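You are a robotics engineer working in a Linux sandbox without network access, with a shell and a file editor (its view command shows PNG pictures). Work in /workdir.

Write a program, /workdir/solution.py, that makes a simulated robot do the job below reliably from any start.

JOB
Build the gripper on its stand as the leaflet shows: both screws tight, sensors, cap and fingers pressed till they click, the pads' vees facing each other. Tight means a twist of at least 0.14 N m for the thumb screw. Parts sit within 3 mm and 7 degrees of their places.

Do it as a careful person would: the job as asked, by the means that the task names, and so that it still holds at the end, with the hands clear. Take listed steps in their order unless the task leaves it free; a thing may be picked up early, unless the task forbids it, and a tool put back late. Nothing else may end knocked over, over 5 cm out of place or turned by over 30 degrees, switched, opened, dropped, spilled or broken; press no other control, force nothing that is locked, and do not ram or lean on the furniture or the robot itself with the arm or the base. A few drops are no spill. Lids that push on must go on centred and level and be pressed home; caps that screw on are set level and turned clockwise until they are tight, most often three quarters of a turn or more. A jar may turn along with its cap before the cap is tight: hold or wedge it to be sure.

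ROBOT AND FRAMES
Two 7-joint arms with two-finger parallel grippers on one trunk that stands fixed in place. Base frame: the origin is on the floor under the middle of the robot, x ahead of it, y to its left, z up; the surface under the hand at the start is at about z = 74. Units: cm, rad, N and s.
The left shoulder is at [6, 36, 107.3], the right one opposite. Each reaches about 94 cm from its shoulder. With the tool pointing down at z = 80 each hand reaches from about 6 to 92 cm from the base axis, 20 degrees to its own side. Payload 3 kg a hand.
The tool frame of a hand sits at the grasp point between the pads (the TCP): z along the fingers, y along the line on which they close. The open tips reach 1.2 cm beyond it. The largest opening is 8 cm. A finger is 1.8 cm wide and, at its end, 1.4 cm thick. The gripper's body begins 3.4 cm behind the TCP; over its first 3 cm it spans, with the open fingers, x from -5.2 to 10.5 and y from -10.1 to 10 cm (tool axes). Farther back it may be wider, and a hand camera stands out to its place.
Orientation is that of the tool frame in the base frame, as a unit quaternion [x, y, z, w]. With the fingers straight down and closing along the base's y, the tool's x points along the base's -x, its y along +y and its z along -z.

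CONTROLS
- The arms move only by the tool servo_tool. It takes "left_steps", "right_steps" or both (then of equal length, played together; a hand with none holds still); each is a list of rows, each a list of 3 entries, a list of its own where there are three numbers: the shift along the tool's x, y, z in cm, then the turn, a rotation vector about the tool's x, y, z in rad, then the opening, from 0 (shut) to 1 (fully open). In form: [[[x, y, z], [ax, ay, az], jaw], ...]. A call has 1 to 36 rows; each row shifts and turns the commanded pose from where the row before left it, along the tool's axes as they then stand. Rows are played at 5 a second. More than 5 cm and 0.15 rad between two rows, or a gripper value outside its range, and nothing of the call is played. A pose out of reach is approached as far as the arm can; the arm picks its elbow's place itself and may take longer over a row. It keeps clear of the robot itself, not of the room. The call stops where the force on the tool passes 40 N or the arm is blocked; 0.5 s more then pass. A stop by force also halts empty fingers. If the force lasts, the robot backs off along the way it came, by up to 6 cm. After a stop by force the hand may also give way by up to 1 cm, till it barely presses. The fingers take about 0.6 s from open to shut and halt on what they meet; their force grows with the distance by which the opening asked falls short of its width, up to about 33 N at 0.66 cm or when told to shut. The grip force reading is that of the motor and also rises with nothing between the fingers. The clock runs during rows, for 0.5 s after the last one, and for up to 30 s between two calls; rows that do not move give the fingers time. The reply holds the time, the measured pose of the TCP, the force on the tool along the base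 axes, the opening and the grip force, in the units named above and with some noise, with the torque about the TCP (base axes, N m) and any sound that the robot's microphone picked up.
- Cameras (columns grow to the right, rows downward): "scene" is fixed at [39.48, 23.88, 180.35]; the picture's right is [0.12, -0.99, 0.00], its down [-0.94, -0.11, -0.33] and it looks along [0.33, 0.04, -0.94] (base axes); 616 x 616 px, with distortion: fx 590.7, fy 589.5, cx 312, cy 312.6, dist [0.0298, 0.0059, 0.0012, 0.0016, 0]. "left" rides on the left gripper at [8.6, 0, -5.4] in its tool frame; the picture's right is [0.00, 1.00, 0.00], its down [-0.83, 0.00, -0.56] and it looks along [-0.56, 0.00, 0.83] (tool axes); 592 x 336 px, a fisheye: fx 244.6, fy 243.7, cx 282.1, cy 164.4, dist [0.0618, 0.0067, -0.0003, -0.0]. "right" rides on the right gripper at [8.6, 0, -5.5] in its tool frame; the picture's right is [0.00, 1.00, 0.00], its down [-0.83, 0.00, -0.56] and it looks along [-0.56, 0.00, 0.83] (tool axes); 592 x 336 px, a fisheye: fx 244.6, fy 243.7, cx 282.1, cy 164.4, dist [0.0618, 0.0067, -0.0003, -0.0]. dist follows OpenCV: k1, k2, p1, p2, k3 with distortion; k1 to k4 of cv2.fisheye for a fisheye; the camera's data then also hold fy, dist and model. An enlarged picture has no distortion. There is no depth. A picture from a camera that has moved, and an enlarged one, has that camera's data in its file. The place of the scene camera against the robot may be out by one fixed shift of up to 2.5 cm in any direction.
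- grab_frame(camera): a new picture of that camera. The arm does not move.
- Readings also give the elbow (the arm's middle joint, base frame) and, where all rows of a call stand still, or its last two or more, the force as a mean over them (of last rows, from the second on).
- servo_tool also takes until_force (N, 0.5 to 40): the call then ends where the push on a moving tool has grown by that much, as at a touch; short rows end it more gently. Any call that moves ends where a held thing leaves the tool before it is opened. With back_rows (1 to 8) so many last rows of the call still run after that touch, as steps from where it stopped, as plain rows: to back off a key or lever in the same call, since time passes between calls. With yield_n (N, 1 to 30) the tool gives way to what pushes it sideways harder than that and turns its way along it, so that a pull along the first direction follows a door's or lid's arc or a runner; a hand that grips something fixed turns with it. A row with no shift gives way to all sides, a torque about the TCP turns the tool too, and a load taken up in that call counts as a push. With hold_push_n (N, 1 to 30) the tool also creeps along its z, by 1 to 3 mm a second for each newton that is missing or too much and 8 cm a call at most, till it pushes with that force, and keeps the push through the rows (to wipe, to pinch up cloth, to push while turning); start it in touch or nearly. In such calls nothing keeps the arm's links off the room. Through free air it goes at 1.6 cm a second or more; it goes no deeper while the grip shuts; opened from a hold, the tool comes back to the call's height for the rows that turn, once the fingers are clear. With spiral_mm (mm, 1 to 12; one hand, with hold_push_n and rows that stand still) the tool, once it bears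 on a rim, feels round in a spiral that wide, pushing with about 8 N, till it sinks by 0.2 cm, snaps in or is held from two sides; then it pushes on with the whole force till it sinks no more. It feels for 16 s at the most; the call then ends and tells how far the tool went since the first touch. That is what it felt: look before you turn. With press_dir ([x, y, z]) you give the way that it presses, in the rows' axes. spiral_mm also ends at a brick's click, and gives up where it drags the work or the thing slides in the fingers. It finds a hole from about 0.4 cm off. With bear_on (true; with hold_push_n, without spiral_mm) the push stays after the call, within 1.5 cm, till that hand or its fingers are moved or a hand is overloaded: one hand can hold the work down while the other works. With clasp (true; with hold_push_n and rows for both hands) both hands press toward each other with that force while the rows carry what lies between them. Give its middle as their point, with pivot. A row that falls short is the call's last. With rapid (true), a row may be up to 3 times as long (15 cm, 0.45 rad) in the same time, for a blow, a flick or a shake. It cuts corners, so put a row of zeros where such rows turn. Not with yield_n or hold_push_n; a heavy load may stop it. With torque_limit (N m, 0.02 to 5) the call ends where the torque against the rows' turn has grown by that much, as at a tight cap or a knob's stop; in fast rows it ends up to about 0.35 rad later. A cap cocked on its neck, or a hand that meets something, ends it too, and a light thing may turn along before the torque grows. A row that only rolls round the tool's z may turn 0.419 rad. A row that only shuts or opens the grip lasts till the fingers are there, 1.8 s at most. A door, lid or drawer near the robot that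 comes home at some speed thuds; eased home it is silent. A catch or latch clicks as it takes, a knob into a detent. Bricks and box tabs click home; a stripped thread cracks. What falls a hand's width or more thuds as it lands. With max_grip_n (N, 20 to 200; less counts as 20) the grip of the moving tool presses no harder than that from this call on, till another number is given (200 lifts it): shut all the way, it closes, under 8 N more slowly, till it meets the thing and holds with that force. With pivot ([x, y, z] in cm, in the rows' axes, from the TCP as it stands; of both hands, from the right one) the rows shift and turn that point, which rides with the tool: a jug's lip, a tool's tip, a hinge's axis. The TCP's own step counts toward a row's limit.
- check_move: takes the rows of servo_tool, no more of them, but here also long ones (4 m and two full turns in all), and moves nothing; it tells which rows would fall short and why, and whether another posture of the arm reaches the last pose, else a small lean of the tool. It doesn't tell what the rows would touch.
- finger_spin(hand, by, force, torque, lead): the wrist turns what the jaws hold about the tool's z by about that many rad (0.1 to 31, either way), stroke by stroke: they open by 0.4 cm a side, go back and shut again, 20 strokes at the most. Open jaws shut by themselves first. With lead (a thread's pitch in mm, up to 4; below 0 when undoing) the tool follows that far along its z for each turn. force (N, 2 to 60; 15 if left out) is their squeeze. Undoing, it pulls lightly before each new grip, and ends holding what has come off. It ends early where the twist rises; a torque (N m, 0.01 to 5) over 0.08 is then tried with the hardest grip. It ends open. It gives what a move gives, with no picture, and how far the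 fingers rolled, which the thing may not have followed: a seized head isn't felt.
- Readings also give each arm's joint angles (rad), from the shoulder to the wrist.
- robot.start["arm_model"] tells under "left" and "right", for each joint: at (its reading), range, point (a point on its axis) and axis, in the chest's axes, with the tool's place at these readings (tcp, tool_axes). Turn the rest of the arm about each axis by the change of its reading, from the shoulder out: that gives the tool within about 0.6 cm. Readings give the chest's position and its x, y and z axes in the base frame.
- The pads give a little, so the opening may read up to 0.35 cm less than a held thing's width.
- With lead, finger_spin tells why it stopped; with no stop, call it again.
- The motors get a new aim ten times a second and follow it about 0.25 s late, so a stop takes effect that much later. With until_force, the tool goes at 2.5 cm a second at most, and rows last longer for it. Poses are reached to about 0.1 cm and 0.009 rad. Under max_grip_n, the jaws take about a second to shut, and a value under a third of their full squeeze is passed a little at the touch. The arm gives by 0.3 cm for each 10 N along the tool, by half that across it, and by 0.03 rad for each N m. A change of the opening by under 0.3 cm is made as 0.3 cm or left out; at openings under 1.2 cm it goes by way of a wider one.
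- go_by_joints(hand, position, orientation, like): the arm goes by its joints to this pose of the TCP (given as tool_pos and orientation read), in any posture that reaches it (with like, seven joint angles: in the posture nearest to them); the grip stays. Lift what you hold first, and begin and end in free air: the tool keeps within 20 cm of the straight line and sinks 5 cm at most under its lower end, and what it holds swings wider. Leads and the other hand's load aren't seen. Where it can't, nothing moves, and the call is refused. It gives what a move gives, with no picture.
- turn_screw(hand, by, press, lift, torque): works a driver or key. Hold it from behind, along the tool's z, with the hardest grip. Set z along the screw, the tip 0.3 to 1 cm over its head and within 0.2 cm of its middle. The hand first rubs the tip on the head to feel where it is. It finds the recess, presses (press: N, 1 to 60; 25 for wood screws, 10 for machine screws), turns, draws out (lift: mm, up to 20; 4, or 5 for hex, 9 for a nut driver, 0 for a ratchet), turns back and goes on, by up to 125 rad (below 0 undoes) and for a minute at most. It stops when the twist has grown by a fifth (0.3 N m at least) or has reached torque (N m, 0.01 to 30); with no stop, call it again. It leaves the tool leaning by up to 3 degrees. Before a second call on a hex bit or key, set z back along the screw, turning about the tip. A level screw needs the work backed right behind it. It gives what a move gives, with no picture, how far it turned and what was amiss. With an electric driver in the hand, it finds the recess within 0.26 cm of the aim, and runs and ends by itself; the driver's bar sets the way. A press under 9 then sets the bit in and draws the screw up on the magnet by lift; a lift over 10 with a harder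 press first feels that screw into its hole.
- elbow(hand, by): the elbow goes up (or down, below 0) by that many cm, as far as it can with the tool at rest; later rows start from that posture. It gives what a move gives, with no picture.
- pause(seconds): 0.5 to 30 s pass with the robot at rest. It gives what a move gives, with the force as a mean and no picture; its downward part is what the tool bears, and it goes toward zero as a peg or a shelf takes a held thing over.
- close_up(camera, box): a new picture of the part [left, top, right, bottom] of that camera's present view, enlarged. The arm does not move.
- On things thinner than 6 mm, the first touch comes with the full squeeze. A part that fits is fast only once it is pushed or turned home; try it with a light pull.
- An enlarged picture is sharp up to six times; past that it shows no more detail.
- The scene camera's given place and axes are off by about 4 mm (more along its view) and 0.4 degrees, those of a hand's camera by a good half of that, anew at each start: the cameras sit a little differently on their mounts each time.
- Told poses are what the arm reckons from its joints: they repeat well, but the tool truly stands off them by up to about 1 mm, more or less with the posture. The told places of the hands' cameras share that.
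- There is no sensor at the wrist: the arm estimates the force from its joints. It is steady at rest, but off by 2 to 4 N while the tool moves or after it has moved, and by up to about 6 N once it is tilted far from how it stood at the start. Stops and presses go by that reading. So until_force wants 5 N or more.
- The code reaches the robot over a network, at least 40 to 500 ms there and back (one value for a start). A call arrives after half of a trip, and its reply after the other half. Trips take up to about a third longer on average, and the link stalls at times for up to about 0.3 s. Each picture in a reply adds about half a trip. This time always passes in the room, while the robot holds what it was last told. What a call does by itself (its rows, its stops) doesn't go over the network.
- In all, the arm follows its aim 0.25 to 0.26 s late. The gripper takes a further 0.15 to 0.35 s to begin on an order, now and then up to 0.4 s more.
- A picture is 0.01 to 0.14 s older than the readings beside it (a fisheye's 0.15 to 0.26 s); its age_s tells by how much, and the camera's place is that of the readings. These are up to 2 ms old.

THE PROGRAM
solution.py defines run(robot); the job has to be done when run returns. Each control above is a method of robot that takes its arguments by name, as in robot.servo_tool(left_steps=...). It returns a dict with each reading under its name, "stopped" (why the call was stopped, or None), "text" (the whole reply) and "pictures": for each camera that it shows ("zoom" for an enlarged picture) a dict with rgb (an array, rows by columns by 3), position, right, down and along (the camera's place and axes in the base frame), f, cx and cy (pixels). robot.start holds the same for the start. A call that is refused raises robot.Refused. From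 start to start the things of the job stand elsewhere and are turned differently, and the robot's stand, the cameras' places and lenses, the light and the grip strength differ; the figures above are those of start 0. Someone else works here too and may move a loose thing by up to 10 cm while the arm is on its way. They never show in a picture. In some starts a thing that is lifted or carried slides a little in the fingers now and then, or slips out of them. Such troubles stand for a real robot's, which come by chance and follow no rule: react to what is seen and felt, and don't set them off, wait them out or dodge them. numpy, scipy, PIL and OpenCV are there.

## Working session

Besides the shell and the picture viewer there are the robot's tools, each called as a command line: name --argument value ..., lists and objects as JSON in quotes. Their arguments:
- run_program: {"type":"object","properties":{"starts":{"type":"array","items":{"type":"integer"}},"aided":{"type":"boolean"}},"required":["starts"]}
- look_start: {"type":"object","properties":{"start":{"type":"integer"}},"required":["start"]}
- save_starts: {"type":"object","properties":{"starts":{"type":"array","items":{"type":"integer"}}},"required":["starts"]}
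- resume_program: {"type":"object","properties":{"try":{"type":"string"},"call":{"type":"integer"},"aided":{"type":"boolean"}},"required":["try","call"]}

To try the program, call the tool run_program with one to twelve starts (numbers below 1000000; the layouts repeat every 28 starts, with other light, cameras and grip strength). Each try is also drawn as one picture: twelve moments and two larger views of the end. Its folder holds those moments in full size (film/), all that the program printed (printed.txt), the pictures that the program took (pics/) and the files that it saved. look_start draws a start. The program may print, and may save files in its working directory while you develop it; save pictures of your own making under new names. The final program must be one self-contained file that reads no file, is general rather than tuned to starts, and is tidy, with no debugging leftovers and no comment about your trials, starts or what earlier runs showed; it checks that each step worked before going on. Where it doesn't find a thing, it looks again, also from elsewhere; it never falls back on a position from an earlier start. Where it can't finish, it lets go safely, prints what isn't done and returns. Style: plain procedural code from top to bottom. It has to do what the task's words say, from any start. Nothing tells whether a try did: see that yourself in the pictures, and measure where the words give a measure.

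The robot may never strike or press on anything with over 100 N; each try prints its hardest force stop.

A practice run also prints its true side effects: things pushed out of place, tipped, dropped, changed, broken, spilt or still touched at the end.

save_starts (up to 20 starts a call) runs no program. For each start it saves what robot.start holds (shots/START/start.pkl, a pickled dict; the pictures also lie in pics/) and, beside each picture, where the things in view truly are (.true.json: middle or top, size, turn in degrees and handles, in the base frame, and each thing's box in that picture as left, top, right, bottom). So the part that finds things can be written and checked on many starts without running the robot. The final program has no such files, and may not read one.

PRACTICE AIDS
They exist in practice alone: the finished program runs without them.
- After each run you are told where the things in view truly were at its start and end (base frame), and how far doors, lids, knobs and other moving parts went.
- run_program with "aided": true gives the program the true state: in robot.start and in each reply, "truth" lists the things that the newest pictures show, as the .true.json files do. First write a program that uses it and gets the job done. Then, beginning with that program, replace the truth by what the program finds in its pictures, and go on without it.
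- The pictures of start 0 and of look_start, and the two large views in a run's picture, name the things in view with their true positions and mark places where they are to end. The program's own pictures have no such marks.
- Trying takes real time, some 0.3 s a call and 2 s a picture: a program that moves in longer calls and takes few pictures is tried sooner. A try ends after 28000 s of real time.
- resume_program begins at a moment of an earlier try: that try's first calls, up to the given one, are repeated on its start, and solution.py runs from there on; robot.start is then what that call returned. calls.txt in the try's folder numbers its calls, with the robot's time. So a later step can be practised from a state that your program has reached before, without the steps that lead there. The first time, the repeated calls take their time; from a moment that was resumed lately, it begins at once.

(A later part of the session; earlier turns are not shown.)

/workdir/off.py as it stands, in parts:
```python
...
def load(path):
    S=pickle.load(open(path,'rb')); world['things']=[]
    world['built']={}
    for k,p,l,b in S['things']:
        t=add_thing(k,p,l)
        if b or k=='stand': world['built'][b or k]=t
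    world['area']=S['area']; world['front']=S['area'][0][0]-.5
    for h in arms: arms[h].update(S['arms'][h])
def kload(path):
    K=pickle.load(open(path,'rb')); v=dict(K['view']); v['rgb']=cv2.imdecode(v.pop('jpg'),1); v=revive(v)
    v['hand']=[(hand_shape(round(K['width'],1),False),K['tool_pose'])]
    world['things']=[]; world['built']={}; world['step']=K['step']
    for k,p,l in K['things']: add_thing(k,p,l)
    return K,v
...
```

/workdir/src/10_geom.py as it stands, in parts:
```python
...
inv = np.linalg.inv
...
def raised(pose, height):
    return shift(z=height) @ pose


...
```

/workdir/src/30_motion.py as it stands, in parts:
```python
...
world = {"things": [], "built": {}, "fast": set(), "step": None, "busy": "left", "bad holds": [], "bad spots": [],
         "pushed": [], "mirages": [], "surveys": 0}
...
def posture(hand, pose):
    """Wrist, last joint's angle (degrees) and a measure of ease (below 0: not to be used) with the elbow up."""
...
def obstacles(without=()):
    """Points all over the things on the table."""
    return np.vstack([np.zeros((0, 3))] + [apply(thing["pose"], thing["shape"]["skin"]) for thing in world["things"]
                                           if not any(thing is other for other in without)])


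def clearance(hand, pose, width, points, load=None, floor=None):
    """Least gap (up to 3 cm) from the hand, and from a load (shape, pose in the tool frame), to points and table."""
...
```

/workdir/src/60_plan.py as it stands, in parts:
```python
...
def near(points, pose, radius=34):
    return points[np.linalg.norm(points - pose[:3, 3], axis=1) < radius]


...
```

```bash
cd /workdir && cat src/70_work.py
```

```text
# ------------------------------------------------------------------ taking a part and putting it in

IN_HAND = (0.03, 0.03, 0.08, 0.01, 0.02, 0.01)
BODY_PLAY = (0.2, 0.2, 0.02, 0.002, 0.002, 0.02)
PART_PLAY = (0.15, 0.15, 0.005, 0.002, 0.002, 0.02)
SEATED = (0.12, 0.12, 0.02, 0.02, 0.02, 0.03)
SLIDING = ("jaw", "finger", "pad")
TWIST = 0.17  # N m


def channel():
    """The direction in which the jaws slide."""
    return world["built"]["stand"]["pose"][:3, 0]


def look_at(hand, thing):
    """Refit a loose thing from where the hand is; tells whether it is still (about) where it was."""
    kind, shape, others, middle = thing["kind"], thing["shape"], others_than(thing), middle_of(thing)
    view = picture_of(hand, middle, shape["radius"] + 2)
    finds = [settle(kind, [view], thing["pose"], others)]
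    if finds[0][0] < 0.65:
        offsets, view["open"] = grid(np.arange(-2, 2, 0.1), np.arange(-2, 2, 0.1), [0]), uncovered(view, others)
        turned = [about(middle, turn(Z, yaw)) @ thing["pose"] for yaw in range(-24, 25, 6)]
        scores = np.array([slide_search(view, edge_flow(view, 4), shape, pose, offsets) for pose in turned])
        k, n = np.unravel_index(np.argmax(scores), scores.shape)
        guesses = [pose for _, pose in pose_guesses(kind, [view], np.r_[middle[:2], TABLE], all_ways(kind))[:7]]
        for guess in [frame(offsets[n]) @ turned[k]] + guesses:
            score, pose = settle(kind, [view], guess, others)
            finds.append((score - 0.04, pose))
    score, pose = best_find(view, shape, finds)
    dbg("look", kind, (finds[0][0], score), apply(pose, shape["middle"]) - middle, "TRUE", err(thing, pose))  #dbg
    show(view, [(shape, pose)])  #dbg
    if score < 0.85 * sure(kind):
        world["mirages"].append((kind, middle))
        forget(thing)
        raise Setback("the %s is not where it was" % kind)
    swing = np.degrees(np.linalg.norm(rotvec(inv(thing["pose"]) @ pose)))
    thing["pose"] = pose
    return np.linalg.norm(middle_of(thing) - middle) < 0.5 and swing < 7


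def held_pose(hand):
    return arms[hand]["pose"] @ arms[hand]["in_hand"]


def tool_at(hand, pose):
    """Where the tool is when what it holds is at this pose."""
    return pose @ inv(arms[hand]["in_hand"])


def lag(hand):
    """The shift that makes up for how the hand stands off its aim."""
    return frame(arms[hand]["aim"][:3, 3] - arms[hand]["pose"][:3, 3])


def take(thing, plan):
    """Grasp a part as planned and lift it; False if it lies otherwise than the plan had it.
    The hold counts as a bad one until the part is off the table."""
    hand, hold = plan["hand"], plan["hold"]
    arm = arms[hand]
    take_turn(hand)
    thing["pose"] = plan["pose"]
    travel(hand, thing["pose"] @ hold["grasp"] @ shift(z=-HOVER), plan["opening"])
    if not look_at(hand, thing):
        return False
    tool = thing["pose"] @ hold["grasp"]
    move(hand, [lag(hand) @ tool @ shift(z=-2.5)], rest=1)
    for _ in range(3):
        touched = move(hand, [lag(hand) @ tool], step=1, rest=1, until_force=8)["stopped"]
        short = np.linalg.norm(arm["pose"][:3, 3] - tool[:3, 3])
        dbg("at part", apply(inv(tool), arm["pose"][:3, 3]), bool(touched))  #dbg
        if touched or short < 0.15:
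            break
    if short < 0.4:
        grip(hand, 0)
    dbg("width", arm["width"], hold["width"])  #dbg
    world["bad holds"].append(hold["name"][:4])
    if not hold["least"] < arm["width"] < hold["width"] + 0.2:
        raise Setback("the fingers did not get hold of the %s" % thing["kind"])
    pinch = inv(arm["pose"]) @ thing["pose"] @ hold["pinch"]
    squared = frame(pinch[:3, 3] * [1, 0, 1]) @ turn(Y, np.degrees(rotvec(pinch)[1]))
    arm.update(held=thing, in_hand=squared @ inv(hold["pinch"]), held_width=arm["width"])
    move(hand, [raised(arm["aim"], 2)], step=1)
    world["bad holds"].pop()
    return True


def fit_in_hand(hand, view, knocked):
    """Refit the held part, which may have slid along the fingers, and swivelled if it has knocked on something."""
    arm = arms[hand]
    thing, tool, before = arm["held"], arm["pose"], held_pose(hand)
    shape, pinch, doubt = thing["shape"], apply(tool, 0.7 * Z), [0.4, 0, 0.1]
    slides = grid(np.arange(-0.6, 0.61, 0.1), [0], np.arange(-0.6, 1.21, 0.05))
    flow, guesses = edge_flow(view, 3) * uncovered(view, [], 1)[..., None], [before]
    for swivel in range(-48, 49, 4) if knocked else [0]:
        guess = about(pinch, turn(tool[:3, 1], swivel)) @ before
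        scores = slide_search(view, flow, shape, guess, slides @ tool[:3, :3].T) - np.abs(slides) @ doubt
        guesses.append(frame(tool[:3, :3] @ slides[np.argmax(scores)]) @ guess)
    fits = [fit_pose([view], shape, guess, IN_HAND, (8, 6, 4, 3), others_than(thing), tool[:3, :3])
            for guess in guesses]
    supports, lengths = np.array([edge_support(view, shape, fit, view["hand"]) for fit in fits]).T
    merits = (supports - 0.3) * lengths / max(lengths[0], 1)
    for k, change in enumerate(fit @ inv(before) for fit in fits):
        slide = (apply(change, pinch) - pinch) @ tool[:3, :3]
        merits[k] -= np.abs(slide) @ doubt + 0.15 * np.linalg.norm(rotvec(change))
    pose = fits[np.argmax(merits) if merits.max() > merits[0] + 0.08 else 0]
    dbg("in hand", apply(pose - before, shape["middle"]) @ tool[:3, :3], "ray 0", np.degrees(rotvec(inv(tool) @ pose @ inv(arm["in_hand"])))[1], (merits[0], merits.max()), "TRUE", err(thing, before, tool))  #dbg
    keep("hand", view, thing, before, tool=tool, knocked=knocked)  #dbg
    arm["in_hand"] = inv(tool) @ pose


def refit(view, thing, spread, hiding):
    """The pose of a thing in the picture (as it was, if too little of it shows), and how well that is borne out."""
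    shape, finds, slides = thing["shape"], [(0, thing["pose"], 0)], [np.zeros(3)]
    if thing["kind"] in SLIDING:
        slides += [-0.3 * channel(), 0.3 * channel()]
    elif thing["kind"] in LEDGES:
        offsets = grid(np.arange(-0.8, 0.81, 0.05), np.arange(-0.8, 0.81, 0.05), [0])
        free = uncovered(view, [(other, pose) for other, pose in hiding if pose[2, 3] > thing["pose"][2, 3] - 2])
        scores = slide_search(view, edge_flow(view, 3) * free[..., None], shape, thing["pose"], offsets, 1000)
        slides.append(offsets[np.argmax(scores * (1 - 0.2 * np.linalg.norm(offsets, axis=1)))])
    for slide in slides:
        seen = fit_pose([view], shape, frame(slide) @ thing["pose"], spread, (12, 8, 5, 3, 3), hiding)
        support, length = edge_support(view, shape, seen, view["hand"] + hiding)
        dbg("refit", thing["kind"], seen[:3, 3] - thing["pose"][:3, 3], np.degrees(rotvec(inv(thing["pose"]) @ seen))[2], support, int(length))  #dbg
        if support > 0.35 and length > 15:
            finds.append((support - np.linalg.norm(slide) * (0.1 + 10 / length), seen, support))
    return max(finds, key=lambda find: find[0])[1:]


def align(view, load=(), host=None):
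    """Lay the gripper, as far as it is built, on the picture, and then the part of it that is worked on."""
    built = world["built"]
    body = built.get("cover") or built.get("housing") or built["stand"]
    change = refit(view, body, BODY_PLAY, others_than(body, *load) + placed(load))[0] @ inv(body["pose"])
    for thing in built.values():
        thing["pose"] = change @ thing["pose"]
    if host and host is not body:
        host["pose"] = refit(view, host, PART_PLAY, others_than(host, *load) + placed(load))[0]


def sighting_pose(hand, over, mouth, points):
    """A hand that holds a part from the side hides the mouth of the seat: where near there it does so least."""
    arm, options = arms[hand], []
    shape, ahead = arm["held"]["shape"], unit(over[:3, 2] * [1, 1, 0])
    marks = apply(mouth, grid([-0.6, 0, 0.6], [-0.6, 0, 0.6], [0]))
    for offset in grid((0, 2.2), (0, -1.6, 1.6), (0, 1)):
        pose = frame(offset @ [ahead, over[:3, 1], Z]) @ over
        eye = (pose @ CAMERA)[:3, 3]
        hiding = [(hand_shape(round(arm["width"], 1), False), pose), (shape, pose @ arm["in_hand"])]
        cost = np.any([hidden(*other, eye, marks) for other in hiding], 0).mean() + 0.05 * np.linalg.norm(offset)
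        cost += 2 * max(0.7 - clearance(hand, pose, arm["width"], points, (shape, arm["in_hand"])), 0)
        options.append((cost + 2 * (posture(hand, pose)[2] < 0), pose))
    dbg("sighting", min(options, key=lambda option: option[0])[0], apply(inv(over), min(options, key=lambda option: option[0])[1][:3, 3]))  #dbg
    return min(options, key=lambda option: option[0])[1]


def sight(hand, host, seat, knocked):
    """Hold the part over its seat, or beside it, and refit both it and its host."""
    arm = arms[hand]
    thing = arm["held"]
    kind, mouth = thing["kind"], raised(host["pose"] @ seat, ENTRY[thing["kind"]])
    over = tool_at(hand, raised(mouth, 1.2))
    points, sideways = near(obstacles([thing]), over), lean(over) > 45
    travel(hand, sighting_pose(hand, over, mouth, points) if sideways else over)
    view = picture_of(hand, held_pose(hand)[:3, 3] - Z, 7.5 if sideways else max(thing["shape"]["radius"] + 2, 5))
    fit_in_hand(hand, view, knocked)
    thing["pose"] = held_pose(hand)
    align(view, [thing], host)
    show(view, [(thing["shape"], held_pose(hand)), (host["shape"], host["pose"])], others_than(host, thing))  #dbg
    way = [tool_at(hand, raised(host["pose"] @ seat, rise)) for rise in (LET_GO.get(kind, 0) + 0.2, ENTRY[kind] + 1.2)]
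    if trouble(hand, way, arm["width"], points, -0.1) == np.inf:
        raise Setback("the %s sits too badly in the fingers" % kind)
    if sideways or knocked:
        move(hand, [raised(way[1], max(arm["aim"][2, 3] - way[1][2, 3], 0)), way[1]], rest=1)


def let_go(hand, pose, room):
    """Open the fingers; the part is then taken to be at this pose."""
    arm = arms[hand]
    arm["held"]["pose"], arm["held"] = pose, None
    grip(hand, arm["width"] + room, rest=2)


def set_down(hand, plan):
    """Put the held part on the table as planned."""
    arm = arms[hand]
    world["bad spots"].append(plan["goal"][:2, 3])
    travel(hand, tool_at(hand, raised(plan["goal"], 1.5)))
    world["bad spots"].pop()
    move(hand, [tool_at(hand, raised(plan["goal"], -0.05))], step=0.4, rest=1, until_force=6)
    arm["held"]["moved"] = True
    let_go(hand, plan["rest"], 1.4)
    move(hand, [arm["aim"] @ shift(z=-HOVER)], step=2)


def push(thing, hand, start, stroke):
    """Slide a thing along the table with the closed fingertips; it then has to be found anew."""
    take_turn(hand)
    travel(hand, raised(start, 3), 0)
    if not move(hand, [lag(hand) @ start], step=0.5, rest=1, until_force=8)["stopped"]:
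        move(hand, [frame(stroke) @ arms[hand]["aim"]], step=0.5, until_force=14)
    dbg("pushed", arms[hand]["pose"][:3, 3] - start[:3, 3], stroke, arms[hand]["force"])  #dbg
    back = frame(-0.5 * unit(stroke)) @ arms[hand]["aim"]
    move(hand, [back, raised(back, 3)], step=1)
    forget(thing)


def put_in(hand, host, seat):
    """Lower the held part into its seat (given in the frame of its host) and let go."""
    arm = arms[hand]
    thing = arm["held"]
    kind = thing["kind"]
    entry, drop = ENTRY[kind], LET_GO.get(kind, 0)
    deep = drop + (0.15 if kind in ("bush", "wedge", "cap") else 0.35)

    def aim(height):
        return tool_at(hand, raised(host["pose"] @ seat, height))

    def offset():
        return held_pose(hand)[:3, 3] - (host["pose"] @ seat)[:3, 3]

    for miss in (0, 0.15, -0.15):
        sight(hand, host, seat, miss != 0)
        aside = frame(miss * unit((arm["pose"][:3, 0] - arm["pose"][:3, 2]) * [1, 1, 0]))
        move(hand, [aside @ lag(hand) @ aim(entry + 0.4)], rest=1)
        dbg("entry", offset())  #dbg
        bottom = aside @ lag(hand) @ aim(drop - 0.2 * (lean(arm["aim"]) < 45))
        move(hand, [bottom], step=0.4, rest=1, until_force=7)
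        dbg("down", offset(), arm["force"], extra(LAST[0]))  #dbg
        down = (-arm["aim"][2, :3]).tolist()
        if kind == "finger" and offset()[2] > deep:
            move(hand, [arm["aim"]], rest=6, hold_push_n=8, press_dir=down)
            dbg("pushing", offset(), arm["force"])  #dbg
        home = offset()[2] < deep and kind != "cap"
        if not home and (kind != "bush" or offset()[2] < 1.5):
            force = 22 if kind == "cap" else 8
            reply = move(hand, [arm["aim"]], rest=3, hold_push_n=force, spiral_mm=4, press_dir=down)
            dbg("spiral", offset(), arm["force"], extra(reply))  #dbg
            sunk = offset()[2] < deep + 0.25 * (kind == "screw" and "sank" in (reply["stopped"] or ""))
            home = sunk and np.linalg.norm(offset()[:2]) < 0.65 or clicked()
        if home:
            break
        move(hand, [raised(arm["aim"], entry + 1.2 - offset()[2])], step=0.5, rest=1)
    else:
        raise Setback("the %s does not go in" % kind)
    let_go(hand, host["pose"] @ seat, 0.9)
    thing["loose"], world["built"][world["step"]] = False, thing
    move(hand, [raised(arm["aim"], entry + 2)], step=1.5)


def seated(view, thing, rises):
    """How well a picture shows a part in its seat, at which of the rises above its place, and how far aside."""
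    finds = []
    for rise in rises:
        standing = dict(thing, pose=raised(thing["pose"], rise))
        pose, support = refit(view, standing, SEATED, others_than(thing))
        aside = apply(pose - standing["pose"], thing["shape"]["middle"])
        support *= np.sqrt(colour_support(view, thing["shape"], pose, view["hand"] + others_than(thing)))
        doubt = 0 if thing["kind"] in SLIDING else 2 * np.linalg.norm(aside) ** 2
        finds.append((support - doubt, rise, aside * [1, 1, 0]))
    return max(finds, key=lambda find: find[0])


def confirm(hand, thing):
    """See from where the hand is, or else from above, that a part sits in its seat; gives its rise above its place."""
    for postures in (None, [(135, 15), (90, 15), (45, 15), (0, 15)], [(0, 15), (45, 15), (90, 15)]):
        if postures:
            look_down(hand, middle_of(thing), 24, postures)
        view = picture_of(hand, middle_of(thing), 6)
        align(view)
        support, rise, aside = seated(view, thing, RISES.get(thing["kind"], (0,)))
        dbg("confirm", thing["kind"], support, rise, aside, "TRUE", err(thing))  #dbg
        keep("seat", view, thing, thing["pose"])  #dbg
        show(view, [(thing["shape"], frame(aside + rise * Z) @ thing["pose"])], others_than(thing))  #dbg
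        if support > sure(thing["kind"]):
            thing["pose"] = frame(aside) @ thing["pose"]
            return rise
    forget(thing)
    raise Setback("the %s is not in its seat" % thing["kind"])


def clicked():
    return world["step"] in world["fast"]


def reach_over(point, width, things=()):
    """The hand and pose that best bring the TCP to a point, with the fingers (nearly) straight down."""
    points, options = near(obstacles(things), frame(point)), []
    for tilt in (0, 2, 4, 6, 9):
        for hand in HANDS:
            outward = unit((point - arms[hand]["shoulder"]) * [1, 1, 0])
            for yaw in range(0, 360, 15):
                pose = about(point, turn(np.cross(outward, Z), tilt)) @ tool_pose(point, yaw)
                cost = trouble(hand, [pose, raised(pose, 2)], width, points) + abs(posture(hand, pose)[1] + 45) / 200
                options.append((cost + 0.2 * (hand != world["busy"]) + tilt / 2, hand, pose))
        if min(option[0] for option in options) < np.inf:
            return min(options, key=lambda option: option[0])[1:]
    raise Setback("no hand can reach there")


def press(thing):
    """Push a part home with the closed fingertips, till it clicks."""
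    top = apply(thing["pose"], Z * thing["shape"]["size"][2])
    hand, pose = reach_over(top + TIP * Z, 0, [thing])
    take_turn(hand)
    travel(hand, raised(pose, 2.5), 0)
    confirm(hand, thing)
    pose = frame(apply(thing["pose"], Z * thing["shape"]["size"][2]) - top) @ pose
    travel(hand, raised(pose, 2.5), 0)
    for depth, force in ((1.2, 28), (2.2, 36)):
        move(hand, [lag(hand) @ raised(pose, -depth)], step=0.3, until_force=force)
        dbg("press", arms[hand]["pose"][:3, 3] - pose[:3, 3], arms[hand]["force"], extra(LAST[0]))  #dbg
        move(hand, [raised(pose, 2.5)], rest=1)
        if clicked():
            return
    forget(thing)
    raise Setback("the %s does not click" % thing["kind"])


def tighten(thing):
    """Turn a thumb screw in until it is down and the twist has risen."""
    hand, pose = reach_over(apply(thing["pose"], 4.8 * Z), 2.8, [thing])
    arm = arms[hand]
    take_turn(hand)
    travel(hand, raised(pose, 3), 3.2)
    rise = confirm(hand, thing)
    pose = frame(apply(thing["pose"], (4.1 + rise) * Z), pose[:3, :3])
    travel(hand, raised(pose, 3), 3.2)
    move(hand, [lag(hand) @ pose], step=0.5, until_force=7)
    for _ in range(6):
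        reply = call("finger_spin", hand=hand, by=20, force=40, torque=TWIST, lead=1.25)
        dbg("spin", arm["pose"][:3, 3] - pose[:3, 3], extra(reply))  #dbg
        tight = "torque" in (reply["stopped"] or "")
        if tight:
            break
    arm["aim"], arm["opening"] = arm["pose"], arm["width"]
    if tight:
        # The twist reads roughly, so a last stroke with the hardest grip makes sure of it.
        move(hand, [raised(arm["aim"], pose[2, 3] - rise - arm["aim"][2, 3]) @ turn(Z, -25)], 2.8)
        grip(hand, 0, rest=2)
        move(hand, [arm["aim"] @ turn(Z, a) for a in range(5, 26, 5)])
        grip(hand, 3.2, rest=2)
    move(hand, [raised(arm["aim"], 3)])
    if confirm(hand, thing) > 0.2 or not tight:
        forget(thing)
        raise Setback("the screw does not get tight")


def centre(finger):
    """A jaw has play in its channel: if it has slid, shut the hand on its finger at the place where that belongs."""
    def belongs():
        along = (finger["pose"] - world["built"]["cover"]["pose"])[:3, 3] @ channel()
        return frame((np.sign(along) * JAW_PLACE - along) * channel()) @ finger["pose"]

    picks = [(pick["hand"], pick["opening"], inv(belongs()) @ pick["pose"] @ pick["hold"]["grasp"])
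             for pick in possible_picks("finger", belongs(), obstacles([finger]))
             if abs((pick["pose"] @ pick["hold"]["grasp"])[:3, 1] @ channel()) > 0.95]
    for hand, opening, grasp in picks[:1] * 2:
        take_turn(hand)
        travel(hand, raised(belongs() @ grasp, 4), opening)
        confirm(hand, finger)
        dbg("centre", (finger["pose"] - belongs())[:3, 3], "TRUE", err(finger), err(world["built"]["cover"]))  #dbg
        if np.linalg.norm((finger["pose"] - belongs())[:3, 3]) < 0.1:
            return
        travel(hand, raised(belongs() @ grasp, 4), opening)
        if not move(hand, [lag(hand) @ belongs() @ grasp], step=1, rest=1, until_force=8)["stopped"]:
            grip(hand, 0, rest=2)
            dbg("centred", arms[hand]["force"], arms[hand]["width"])  #dbg
            grip(hand, opening, rest=2)
            finger["pose"] = belongs()
        move(hand, [raised(arms[hand]["aim"], 4)], step=1.5)
```

```bash
cd /workdir && cat src/80_main.py; sed -n 295,330p runs/036_start139/log.txt
```

```text
# ------------------------------------------------------------------ looking round


def look_down(hand, point, distance, postures):
    """A picture of the table round a point, in the first of the postures (yaw, pitch) that can be reached."""
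    take_turn(hand)
    for yaw, pitch in postures:
        pose = viewpoint(np.r_[point[:2], TABLE], distance, -SIDE[hand] * yaw, pitch)
        if posture(hand, pose)[2] > 0 and clearance(hand, pose, 8, obstacles()) > 2:
            travel(hand, pose, 8)
            return [picture(hand, (170, 0, 395, 225))]
    return []


def survey():
    """Pictures of the whole table from high above, each time from somewhat elsewhere."""
    rounds = [(70, 42, 135, 22), (74, 34, 60, 8), (66, 34, 160, 10), (76, 34, 10, 12)]
    x, distance, yaw, pitch = rounds[world["surveys"] % len(rounds)]
    world["surveys"] += 1
    views = []
    for hand in sorted(HANDS, key=lambda hand: hand != world["busy"]):
        for y in (12, 30, 48) if hand == "left" else (-6, -24, -42):
            views += look_down(hand, np.array([x, y]), distance, [(yaw, pitch), (135, 22), (90, 22)])
    return views


def review(views):
    """Refit the loose things that the pictures should show, and forget those that are gone."""
    for thing in [thing for thing in world["things"] if thing["loose"]]:
        middle = middle_of(thing)
        showing = [view for view in views_of(views, middle, 25) if not any(
            hidden(*other, view["pose"][:3, 3], middle[None])[0] for other in view["hand"] + others_than(thing))]
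        if showing:
            score, thing["pose"] = settle(thing["kind"], showing, thing["pose"], others_than(thing))
            if score < 0.8 * sure(thing["kind"]):
                dbg("gone", thing["kind"], score)  #dbg
                forget(thing)


def missing():
    return [kind for kind, count in COUNTS.items() if kind in HOLDS and len(things_of(kind)) < count]


def find_in_seat(views, share):
    """The part that is being mounted may have been overlooked in its seat, or have fallen into it."""
    kind, host, seat = STEPS.get(world["step"], (None,) * 3)
    if kind in missing() and world["step"] not in world["built"]:
        thing = add_thing(kind, world["built"][host]["pose"] @ seat, False)
        supports = [seated(view, thing, RISES.get(kind, (0,)))[0] for view in views_of(views, middle_of(thing))]
        dbg("in seat?", tuple(supports), "TRUE", err(thing))  #dbg
        if supports and np.mean(supports) > share * sure(kind):
            world["built"][world["step"]] = thing
        else:
            forget(thing)


def close_views(point):
    hand = min(HANDS, key=lambda hand: np.linalg.norm(arms[hand]["shoulder"] - point) - 10 * (hand == world["busy"]))
    return (look_down(hand, point, 32, [(135, 22), (90, 22), (45, 22), (0, 10)])
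            + look_down(hand, point, 28, [(45, 5), (0, 5), (90, 5)]))


def look_round(point):
    """After a surprise: look over the table round a point and, if a part is missing then, all over it."""
    spot = np.clip(point[:2], *world["area"])
    views = close_views(np.r_[spot, TABLE])
    review(views)
    find_missing(views, (spot - 16, spot + 16), 9)
    for view in views:  #dbg
        show(view, placed(world["things"]))  #dbg
        keep("round", view, None, point)  #dbg
    find_in_seat(views, 0.9)
    if missing():
        views = survey()
        review(views)
        find_missing(views, world["area"], 9)
    for ledge in things_of("stand") + things_of("rack") + things_of("rest"):
        middle = middle_of(ledge)
        views = close_views(middle) if missing() else []
        for view in views:  #dbg
            keep("perch", view, None, middle)  #dbg
        for kind in missing():
            discover(kind, views, (middle[:2] - 16, middle[:2] + 16), 1, 9, True)
        for view in views:  #dbg
            show(view, placed(world["things"]))  #dbg
        find_in_seat(views, 0.6)
    dbg("missing", missing())  #dbg


# ------------------------------------------------------------------ the job


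def put_away(hand):
    """Set down what the hand holds at a free place."""
    arm = arms[hand]
    thing = arm["held"]
    thing["pose"] = held_pose(hand)
    pick = {"cost": 0, "hand": hand, "hold": {"pinch": inv(arm["in_hand"]), "depth": TIP, "width": arm["width"]}}
    for way in LIES.get(thing["kind"], [(X, 0)]):
        plan = plan_setting_down(thing, [pick], way, obstacles([thing]), middle_of(thing))
        if plan:
            return set_down(hand, plan)
    raise Setback("no place for the %s" % thing["kind"])


def recover():
    """Get the hand free after a setback, and see how things lie now."""
    hand = world["busy"]
    arm = arms[hand]
    spot = arm["pose"][:3, 3]
    if not arm["held"]:
        grip(hand, arm["width"] + 1)
    move(hand, [raised(arm["aim"], np.clip(TABLE + 24 - spot[2], 0.5, 3))], step=0.5, until_force=12)
    if arm["held"]:
        take_turn(hand)
        put_away(hand)
    look_round(spot)


def persist(step, *arguments):
    """Repeat a step until it gives a result, recovering from what goes wrong."""
    upset, setbacks = False, []
    for _ in range(24):
        try:
            if upset:
                recover()
            upset = False
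            if step(*arguments):
                return
        except Setback as setback:
            print("Setback:", setback)
            dbg("!! SETBACK", str(setback), arms[world["busy"]]["pose"][:3, 3])  #dbg
            upset = True
            setbacks.append(str(setback))
            if setbacks.count(str(setback)) > 4:
                raise
    raise Setback("too many tries")


def cheapest(plans):
    return min(plans, key=lambda pair: pair[0]["cost"] if pair[0] else np.inf)


def move_aside(parts, extra, seat=None):
    """Move one of the parts to a better place, or else a thing that is in the way; False if nothing can be moved.
    A push comes before a poor hold, the more so after holds that have failed."""
    kind = parts[0]["kind"]
    plan, thing = cheapest([(plan_moving(part, np.vstack([obstacles([part]), extra]), seat), part) for part in parts])
    for part in parts:
        neighbours = [other for other in world["things"] if other["loose"] and other is not part]
        for other in sorted(neighbours, key=lambda other: np.linalg.norm(middle_of(other) - middle_of(part)))[:4]:
            close = np.linalg.norm(middle_of(other) - middle_of(part)) < 16
            if not plan and close and possible_picks(kind, part["pose"], obstacles([part, other])):
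                plan, thing = plan_moving(other, np.vstack([obstacles([other]), extra])), other
    doubt = sum(name[0] == kind for name in world["bad holds"]) - world["pushed"].count(kind)
    for part in parts if not plan or plan["hold"]["cost"] + 1.5 * doubt > 4 else []:
        stroke = plan_pushing(part, np.vstack([obstacles([part]), extra]))
        if stroke:
            dbg(">> pushing the", kind, stroke[0], stroke[1][:3, 3], lean(stroke[1]), stroke[2])  #dbg
            world["pushed"].append(kind)
            push(part, *stroke)
            look_round(middle_of(part) + stroke[2])
            return True
    if plan: dbg(">> moving the", thing["kind"], plan["hand"], plan["hold"]["name"], plan["rest"][:2, 3])  #dbg
    if plan and take(thing, plan):
        set_down(plan["hand"], plan)
    return bool(plan)


def clear_stand():
    """Move a part that the growing gripper would shut in; tells whether there is no such part left to move."""
    outline = make_shape([box("grey", 11, 5.6, 3, 11), box("grey", 8, 2.2, 11, 15)])
    gripper = apply(things_of("stand")[0]["pose"], outline["skin"])
    loose = [thing for thing in world["things"] if thing["loose"]]
    points = np.vstack([gripper, obstacles(loose)])
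    for thing in loose:
        close = np.linalg.norm(middle_of(thing) - gripper.mean(0)) < 20
        if close and thing["kind"] != "housing" and not thing["moved"]:
            picks = [pick for pick in possible_picks(thing["kind"], thing["pose"], points) if pick["cost"] < 3.5]
            if not picks and move_aside([thing], gripper):
                return False
    return True


def fit_part(step):
    """Put the part of a step in its seat if one lies ready, or else move one so that it does."""
    kind, host, seat = STEPS[step]
    host, parts = world["built"][host], [thing for thing in things_of(kind) if thing["loose"]]
    if not parts:
        raise Setback("no %s is to be seen" % kind)
    goal = host["pose"] @ seat
    plan, thing = cheapest([(plan_mounting(kind, part["pose"], goal, obstacles([part]), {}), part) for part in parts])
    if not plan:
        if not move_aside(parts, np.zeros((0, 3)), goal):
            raise Setback("the %s cannot be taken" % kind)
        return
    dbg(">>", kind, plan["hand"], plan["hold"]["name"])  #dbg
    if take(thing, plan):
        put_in(plan["hand"], host, inv(host["pose"]) @ plan["goal"])
        thing["pose"] = host["pose"] @ seat


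def mount(step):
    """Get on with a step of the leaflet; tells whether it is done."""
    if step not in world["built"]:
        return fit_part(step)
    thing = world["built"][step]
    if thing["kind"] == "finger":
        centre(thing)
    if thing["kind"] == "screw":
        tighten(thing)
    elif thing["kind"] in RISES and not clicked():
        press(thing)
    else:
        confirm(world["busy"], thing)
    dump(step.replace(" ", "_"))  #dbg
    return True


def begin(robot):
    """Take the first readings and find everything on the table."""
    world["robot"] = robot
    keep_readings(robot.start)
    chest = frame(robot.start["chest position"], np.array(robot.start["chest axes"]).T)
    for hand, arm in arms.items():
        arm.update(aim=arm["pose"], opening=arm["width"], mount=np.eye(4), lens=robot.start["pictures"][hand],
                   shoulder=apply(chest, robot.start["arm_model"][hand]["point"][0]))
    wide_views = []
    for hand, arm in arms.items():
        take_turn(hand)
        travel(hand, tool_pose([58, SIDE[hand] * 18, TABLE + 38], 0, -8), 8)
        calibrate(hand)
        wide_views.append(picture(hand, (114, 0, 450, 336)))
    views = survey()
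    for hand, arm in arms.items():
        own = [view for view in views if view["camera"] == hand]
        arm["table"] = np.median([table_colour(view) for view in own], 0)
        for view in own:
            view["table"] = arm["table"]
    front = world["front"] = find_front_edge(views)
    while not discover("stand", views, ((front + 1, -55), (94, 66)), 1):
        if world["surveys"] > 3:
            raise Setback("the stand is not to be seen")
        views = survey()
    world["built"]["stand"] = things_of("stand")[0]
    stand = world["built"]["stand"]["pose"]
    add_thing("leaflet", find_leaflet(wide_views, stand), False)
    world["area"] = np.array([front + 0.5, stand[1, 3] - 58]), stand[:2, 3] + [21, 58]
    find_missing(views, world["area"])
    dbg("missing", missing())  #dbg
    if missing():
        find_missing(survey(), world["area"], 9)
    dump("survey")  #dbg


def leave():
    """Put down what is held and get the hands clear."""
    for hand in sorted(HANDS, key=lambda hand: hand != world["busy"]):
        try:
            if arms[hand]["held"]:
                put_away(hand)
            park(hand)
        except Setback as setback:
            print("Setback:", setback)


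def run(robot):
    to_do = list(STEPS)
    try:
        begin(robot)
        persist(clear_stand)
        while to_do:
            world["step"] = to_do[0]
            persist(mount, to_do[0])
            to_do.pop(0)
        print("The gripper is built.")
    except Setback as setback:
        print("Not finished (%s). Still to be mounted: %s." % (setback, ", ".join(to_do)))
    leave()
407:71 refit finger [ .11 -.02 -0. ] .73 .22 235
407:71 in seat? (.00 .00) TRUE None
411:73 in seat? () TRUE None
416:75 in seat? () TRUE None
416:75 missing ['finger']
416:75 !! SETBACK no finger is to be seen [70.31 28.61 94.52]
422:77 in seat? () TRUE None
429:77 untangle left [-144. 35. 126. 147. -32. 60. 5.]
440:79 refit finger [-.23 .06 -0. ] -.54 .31 215
440:79 refit finger [-.27 -.21 0. ] .32 .50 209
440:79 refit finger [-.23 .26 0. ] -.71 .28 215
440:79 refit finger [-.02 -.06 -0. ] .22 .18 235
440:79 refit finger [-.01 -.3 0. ] .46 .15 234
440:79 refit finger [.1 .23 0. ] .31 .14 234
440:79 in seat? (.00 .00) TRUE None
444:81 in seat? () TRUE None
449:83 in seat? () TRUE None
449:83 missing ['finger']
449:83 !! SETBACK no finger is to be seen [70.4 28.78 94.46]
455:85 in seat? () TRUE None
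472:87 refit finger [.14 .05 0. ] -.50 .31 215
472:87 refit finger [ .13 -.23 -0. ] -.54 .44 206
472:87 refit finger [.08 .21 0. ] -.13 .26 215
472:87 refit finger [ .02 -.06 -0. ] .59 .20 235
472:87 refit finger [-.03 -.29 -0. ] -.29 .15 234
472:87 refit finger [.09 .23 0. ] .19 .15 235
472:87 in seat? (.00 .00) TRUE None
476:89 in seat? () TRUE None
481:91 in seat? () TRUE None
481:91 missing ['finger']
481:91 !! SETBACK no finger is to be seen [70.45 28.68 94.48]
```

```bash
cd /workdir && grep -n -B14 -A4 "finger slipped" runs/036_start139/log.txt | cut -c1-220; ls runs/036_start139 | head; grep -n -B12 "sits too badly" runs/036_start143/log.txt | cut -c1-220 | head -60
```

```text
249-300:49 centre [-0. -.02 -0. ] TRUE None None
250-302:49 refit cover [ .07 -.01 0. ] .10 .87 174
251-302:49 refit cover [ .07 -.02 0. ] .11 .87 174
252-302:49 refit finger [ .03 -0. .01] .21 .87 224
253-302:49 refit finger [ .02 -.01 .01] .18 .87 225
254-302:49 refit finger [ .03 -.01 -0. ] .27 .86 225
255-302:49 confirm finger .86 .10 [ .03 -.01 0. ] TRUE None
256-304:50 ** servo_tool ['heard: snap'] 
257-304:50 press [.16 .02 .1 ] [-2.7 -2.2 20.4] ['heard: snap']
258-305:50 >> moving the finger right (finger 0 .90 y 0 100) [67.15 13.53]
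259-307:50 look finger (.90 .90) [-.03 -.04 -.03] TRUE None
260-309:51 at part [ .06 0. -.02] False
261-310:51 width 1.99 1.98
262-313:51 ** servo_tool ['heard: thud'] row 9 (right hand): the held thing left the tool; the commanded pose is now the measured one
263:313:51 !! SETBACK the finger slipped out of the fingers [68.03 13.96 92.31]
264-314:51 ** servo_tool ['heard: thud, thud'] 
265-320:53 in seat? () TRUE None
266-337:55 refit finger [.14 .06 0. ] -.48 .31 215
267-337:55 refit finger [ .13 -.22 0. ] -.67 .44 206
calls.txt
film
film.png
k_hand_060_3.pkl
k_hand_074_6.pkl
k_hand_087_9.pkl
k_hand_101_12.pkl
k_hand_115_15.pkl
k_hand_129_18.pkl
k_hand_135_19.pkl
153-203:31 refit cover [ .02 -.06 0. ] .35 1.01 204
154-203:31 refit screw [ .04 .07 -0. ] -.05 .22 96
155-203:31 refit screw [ .02 .16 -0. ] -.01 .54 93
156-203:31 refit screw [ 0. -.06 -0. ] .03 .62 94
157-203:31 confirm screw .61 0 [ .03 -.06 -0. ] TRUE None
158-203:32 >> cap right (cap 0 1.10 y 0 0)
159-206:32 look cap (.92 .92) [-.1 -.25 .12] TRUE None
160-208:33 at part [-.05 -.01 .04] False
161-209:33 width 1.50 1.60
162-212:33 in hand [-.01 .03 -.04] ray 0 .07 (.46 .46) TRUE None
163-212:33 refit cover [-.04 .1 .01] .05 .91 95
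164-212:33 refit cover [-.04 .1 .01] .05 .91 95
165:212:34 !! SETBACK the cap sits too badly in the fingers [71.97 9.89 85.12]
166-219:35 missing []
167-219:35 >> cap right (cap 0 1.10 y 0 0)
168-221:35 look cap (.89 .89) [ .02 -.06 .03] TRUE None
169-223:36 at part [.01 .02 .01] False
170-224:36 width 1.50 1.60
171-227:36 in hand [-0. .04 -.06] ray 0 -.13 (.47 .47) TRUE None
172-227:36 refit cover [ .02 -.05 0. ] -.14 .95 96
173-227:36 refit cover [ .02 -.05 0. ] -.14 .95 96
174:227:37 !! SETBACK the cap sits too badly in the fingers [72.07 10.02 85.27]
175-234:38 missing []
176-234:38 >> cap right (cap 0 1.10 y 0 0)
177-236:38 look cap (.89 .89) [-.1 -.04 .02] TRUE None
178-238:39 at part [ .02 -.01 .07] False
179-239:39 width 1.50 1.60
180-242:39 in hand [-0. .04 -.06] ray 0 -.30 (.50 .50) TRUE None
181-242:39 refit cover [-.01 .04 .01] .04 .93 96
182-242:39 refit cover [-.01 .04 .01] .01 .94 96
183:242:40 !! SETBACK the cap sits too badly in the fingers [72.03 9.99 85.21]
```

```bash
cd /workdir && sed -n 45,56p runs/036_start139/calls.txt | cut -c1-250; grep -n "^ *31[0-9]\|^ *30[0-9]" runs/036_start139/calls.txt | cut -c1-300; cat src/20_parts.py | head -50
```

```text
45 144.9 s servo_tool
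46 145.9 s servo_tool
47 153.8 s servo_tool
48 155.1 s servo_tool
49 156.7 s servo_tool
50 158.2 s servo_tool
51 159.4 s servo_tool
52 169.5 s servo_tool
53 173.9 s servo_tool
54 174.1 s close_up
55 175.3 s servo_tool
56 177.1 s servo_tool
300:300 976.0 s close_up
301:301 980.2 s servo_tool
302:302 980.4 s close_up
303:303 982.0 s servo_tool
304:304 985.0 s servo_tool
305:305 986.1 s servo_tool
306:306 990.9 s servo_tool
307:307 991.0 s close_up
308:308 992.4 s servo_tool
309:309 994.2 s servo_tool
310:310 995.4 s servo_tool
311:311 996.5 s servo_tool
312:312 1004.5 s servo_tool
313:313 1006.9 s servo_tool
314:314 1008.1 s servo_tool
315:315 1010.0 s servo_tool
316:316 1017.0 s servo_tool
317:317 1022.5 s servo_tool
318:318 1022.6 s close_up
319:319 1027.0 s servo_tool


# ------------------------------------------------------------------ the parts
# Each has its origin in the middle of its foot, and z up as it sits in the gripper.

CORNERS = [(sx * 4.2, sy * 2.05) for sx in (-1, 1) for sy in (-1, 1)]
SHAPES = {
    "stand": make_shape([box("orange", 12.98, 7.57, 0, 3.0)]
                        + [rod("metal", 0.4, 3.0, 3.9, above=0.12, x=x) for x in (-3, 3)]
                        + [box("orange", 2.2, 2.4, 0, 0.3, x) for x in (-7.6, 7.6)], step=0.237),
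    "rack": make_shape([box("black", 25, 3.2, 0, 2.6)] + [box("black", 2.2, 2.4, 0, 0.3, x) for x in (-13.6, 13.6)],
                       step=0.237),
    "rest": make_shape([box("black", 0.8, 4.35, 0, 1.1, x) for x in (-1.15, 1.15)]
                       + [box("black", 2.2, 2.4, 0, 0.3, x) for x in (-2.65, 2.65)]),
    "leaflet": make_shape([("white", [rect(42.5, 24, 0, y=12), rect(42.5, 0.4, 26.3, y=15.4)])], step=0.437),
    "housing": make_shape([box("grey", 11, 5.6, 0, 3.4)]
                          + [box("grey", 11, 1.5, 3.4, 4.8, y=y) for y in (-2.05, 2.05)]
                          + [box("grey", 0.5, 2.6, 3.4, 4.8, x=x) for x in (-5.25, 5.25)],
                          [(circle(0.43, 4.8, x, y), Z) for x, y in CORNERS], 0.187),
    "piston": make_shape([rod("metal", 1.0, 0, 0.8), rod("metal", 0.5, 0.8, 3.58, above=0.1)]),
    "bush": make_shape([rod("brass", 1.18, 0, 1.0)], [(circle(0.63, 1.0), Z), (circle(0.63, 0), -Z)]),
    "wedge": make_shape([("red", [rect(3.2, 2.4, 0), rect(2.0, 2.4, 1.3)])], [(circle(0.53, 1.3), Z)]),
    "jaw": make_shape([("black", [rect(3.03, 2.46, 0, -0.385), rect(3.66, 2.46, 1.35, -0.07)]),
                       box("black", 1.45, 1.41, 1.35, 2.05), box("metal", 1.0, 1.0, 2.05, 3.3)]),
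    "cover": make_shape([box("metal", 11, 5.6, 0, 0.5)],
                        [(rim, normal) for z, normal in ((0.5, Z), (0, -Z))
                         for rim in [circle(0.48, z, x, y) for x, y in CORNERS]
                         + [circle(0.56, z), rect(2.25, 1.7, z, -2.8), rect(2.25, 1.7, z, 2.8)]], 0.187),
    "screw": make_shape([rod("metal", 0.39, 0, 1.2, below=0.1), rod("metal", 0.66, 1.2, 2.75),
                         rod("metal", 0.91, 2.75, 3.9)]),
    "cap": make_shape([rod("green", 0.44, 0, 0.41, below=0.11), rod("green", 0.8, 0.41, 1.6, 0.05, 0.11)]),
    "sensor": make_shape([rod("metal", 0.4, 0, 2.02, below=0.1), rod("yellow", 0.64, 2.02, 3.8, above=0.1)]),
    "finger": make_shape([box("blue", 1.98, 1.98, 0, 1.82), ("blue", [rect(1.89, 1.89, 1.82), rect(1.58, 1.58, 4.6)]),
                          box("blue", 0.87, 0.87, 4.6, 5.9)], [(rect(1.1, 1.1, 0), -Z)]),
    "pad": make_shape([("coral", [[[-0.8, 0, z], [0.64, 0, z], [1.24, 1.1, z], [-0.8, 1.1, z]] for z in (0, 1.78)]),
                       ("coral", [[[-0.8, -1.1, z], [1.24, -1.1, z], [0.64, 0, z], [-0.8, 0, z]] for z in (0, 1.78)])],
                      [(rect(0.98, 0.98, 0), -Z)]),
}

# How often a shape repeats itself in a turn about its z, and the ways in which it can lie (the usual one first).
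REPEATS = {"stand": 2, "rack": 2, "rest": 2, "leaflet": 1, "housing": 2, "piston": 24, "bush": 24, "wedge": 2, "jaw": 1,
           "cover": 2, "screw": 24, "cap": 24, "sensor": 24, "finger": 4, "pad": 1}
LIES = {"housing": [(X, 0), (X, 90), (X, 180), (Y, 90)], "piston": [(X, 0), (Y, 100.5)], "bush": [(X, 0), (Y, 90)],
        "wedge": [(X, 0), (X, 90), (X, 180), (Y, 115)],
        "jaw": [(X, 0), (X, 90), (X, -90), (Y, -90), (Y, 65), (Y, 123), (Y, -126)],
        "screw": [(Y, 80), (Y, 180)], "cap": [(X, 0), (Y, 90), (Y, 180)], "sensor": [(Y, 90), (Y, 180)],
        "finger": [(Y, 93), (X, 0)], "pad": [(X, 0), (X, 90), (X, -90), (Y, 90), (Y, -90), (X, 180)]}
# The big parts may also come to lie on smaller ones.
PROPS = {"housing": [(X, 16), (X, 32), (Y, 12), (Y, 24)], "cover": [(X, 20), (Y, 12), (Y, 24)]}
# Parts that look much the same when turned over about this axis.
```

```bash
cd /workdir && sed -n 183,205p runs/036_start143/log.txt | cut -c1-200; python3 - <<'E'
import pickle,glob,sys
sys.path.insert(0,'/workdir')
import numpy as np
fs=sorted(glob.glob('runs/036_start143/k_hand_2[1-6]*'))
print(fs)
for f in fs:
    d=pickle.load(open(f,'rb'))
    print(f,type(d), d.keys() if hasattr(d,'keys') else len(d))
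    break
E
cat off.py | head -60
```

```text
242:40 !! SETBACK the cap sits too badly in the fingers [72.03 9.99 85.21]
249:41 missing []
249:41 >> cap right (cap 0 1.10 y 0 0)
251:41 look cap (.89 .89) [-.08 -.05 .16] TRUE None
253:42 at part [-.05 -0. .04] False
254:42 width 1.50 1.60
257:42 in hand [0. .04 .02] ray 0 -.04 (.51 .51) TRUE None
257:42 refit cover [ .01 -.04 .01] -.06 .96 95
257:42 refit cover [ .01 -.04 .01] -.06 .96 95
258:43 entry [-.03 -.06 .86]
259:43 down [ .02 -.03 .26] [-1.2 -1.8 .4] ['row 4 (right hand): FORCE']
260:43 ** servo_tool ['heard: snap'] row 4 (right hand): SANK; the commanded pose is now the measured one
260:43 spiral [ .07 -.04 .07] [ .4 -.6 .6] ['the right went: [-.01, -.03, -.14]', 'heard: snap', 'row 4 (right hand): SANK']
263:43 refit cover [.07 .01 .01] .24 .88 179
263:43 refit cover [.07 .01 .02] .24 .88 179
263:43 refit cap [-.02 -.09 -.01] .10 .84 72
263:43 refit cap [-.01 .08 0. ] .11 .87 72
263:43 confirm cap .86 0 [-.02 .08 0. ] TRUE None
263:44 >> sensor right (sensor 0 3.10 y 0 83)
265:44 look sensor (.75 .75) [-.01 -.22 -.04] TRUE None
267:45 at part [-.04 .02 -.04] False
268:45 width 1.14 1.28
269:45 sighting .16 [ .99 0. -.11]
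['runs/036_start143/k_hand_212_32.pkl', 'runs/036_start143/k_hand_227_35.pkl', 'runs/036_start143/k_hand_242_38.pkl', 'runs/036_start143/k_hand_257_41.pkl']
runs/036_start143/k_hand_212_32.pkl <class 'dict'> dict_keys(['tool', 'knocked', 'view', 'tool_pose', 'width', 'kind', 'pose', 'truth', 'step', 'things'])
import glob,pickle,json,sys,time
dbg=show=err=keep=dump=lambda *a,**k:None
exec(''.join(open(f).read() for f in sorted(glob.glob('src/[1-8]*.py'))))
from PIL import Image

for h,a in arms.items(): a['shoulder']=np.array([6,36*SIDE[h],107.3])
np.set_printoptions(precision=2,suppress=True,linewidth=170)
def draw(view,items,scale=1,others=()):
    im=np.ascontiguousarray(view['rgb'].clip(0,255).astype(np.uint8))
    if scale!=1: im=cv2.resize(im,None,fx=scale,fy=scale,interpolation=cv2.INTER_CUBIC)
    for shape,pose in items:
        idx,o=visible_edges(shape,pose,view['pose'][:3,3],[i for i in items if i[1] is not pose]+list(others))
        for p,oo in zip(project(view,apply(pose,shape['edges'][idx,:3])),o):
            p=(p+.5)*scale-.5
            if abs(p).max()<5000: cv2.circle(im,(int(p[0]*16),int(p[1]*16)),12,(0,255,255) if oo else (255,0,255),-1,cv2.LINE_AA,4)
    return im
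def tile(ims,cols,s,out='pics/m0.png'):
    W=Image.new('RGB',(s*cols,s*((len(ims)+cols-1)//cols)))
    for i,im in enumerate(ims):
        W.paste(Image.fromarray(im.clip(0,255).astype(np.uint8)).resize((s,s),Image.LANCZOS),(s*(i%cols),s*(i//cols)))
    W.save(out)
def revive(v):
    v=dict(v); v['rgb']=v['rgb'].astype(np.float32); v['tone']=cv2.GaussianBlur(np.sqrt(v['rgb']+4)*16,(0,0),0.9); v.setdefault('hand',[]); return v
def truth(n): return json.load(open('shots/%d/pics/000_scene.true.json'%n))['things']
def load(path):
    S=pickle.load(open(path,'rb')); world['things']=[]
    world['built']={}
    for k,p,l,b in S['things']:
        t=add_thing(k,p,l)
        if b or k=='stand': world['built'][b or k]=t
    world['area']=S['area']; world['front']=S['area'][0][0]-.5
    for h in arms: arms[h].update(S['arms'][h])
def kload(path):
    K=pickle.load(open(path,'rb')); v=dict(K['view']); v['rgb']=cv2.imdecode(v.pop('jpg'),1); v=revive(v)
    v['hand']=[(hand_shape(round(K['width'],1),False),K['tool_pose'])]
    world['things']=[]; world['built']={}; world['step']=K['step']
    for k,p,l in K['things']: add_thing(k,p,l)
    return K,v
def true_of(K,kind,m):
    C=[t for t in K['truth'] if t['name'].split()[-1].replace('plate','cover')==kind]
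    return min(C,key=lambda t:np.linalg.norm(t['centre']-m)) if C else None
```

```bash
cd /workdir && cat > /tmp/c.py <<'E'
exec(open('off.py').read())
K,v=kload('runs/036_start143/k_hand_212_32.pkl')
cap=[t for t in world['things'] if t['kind']=='cap'][0]
cover=[t for t in world['things'] if t['kind']=='cover'][0]
tool=K['tool']; in_hand=inv(tool)@K['pose']
pts=near(obstacles([cap]),tool)
print(tool, posture('right',tool))
for r in (0.2,1.6):
    p=raised(tool, r-1.6)
    print(r,posture('right',p)[1:],clearance('right',p,1.5,pts,floor=73))
E
python3 /tmp/c.py
```

```text
Traceback (most recent call last):
  File "/tmp/c.py", line 3, in <module>
    cap=[t for t in world['things'] if t['kind']=='cap'][0]
        ~~~~~~~~~~~~~~~~~~~~~~~~~~~~~~~~~~~~~~~~~~~~~~~~^^^
IndexError: list index out of range
```

```bash
cd /workdir && cat > /tmp/c.py <<'E'
exec(open('off.py').read())
K,v=kload('runs/036_start143/k_hand_212_32.pkl')
tool=K['tool']; in_hand=inv(tool)@K['pose']
pts=near(obstacles(),tool)
print(tool, posture('right',tool))
for r in (0.2,1.6):
    p=raised(tool, r-1.6)
    print(r,posture('right',p)[1:],clearance('right',p,1.5,pts,floor=73))
E
python3 /tmp/c.py
```

```text
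[[ 0.   -1.    0.01 71.97]
 [-1.    0.    0.    9.89]
 [ 0.   -0.01 -1.   85.12]
 [ 0.    0.    0.    1.  ]] (array([ 64.64,   4.85, 106.12]), np.float64(-55.07210872219861), np.float64(0.10828276522536129))
0.2 (np.float64(-55.069290338501816), np.float64(0.08986353615910048)) 0.28299652922783314
1.6 (np.float64(-55.07210872219861), np.float64(0.10828276522536129)) 1.450198197278704
```

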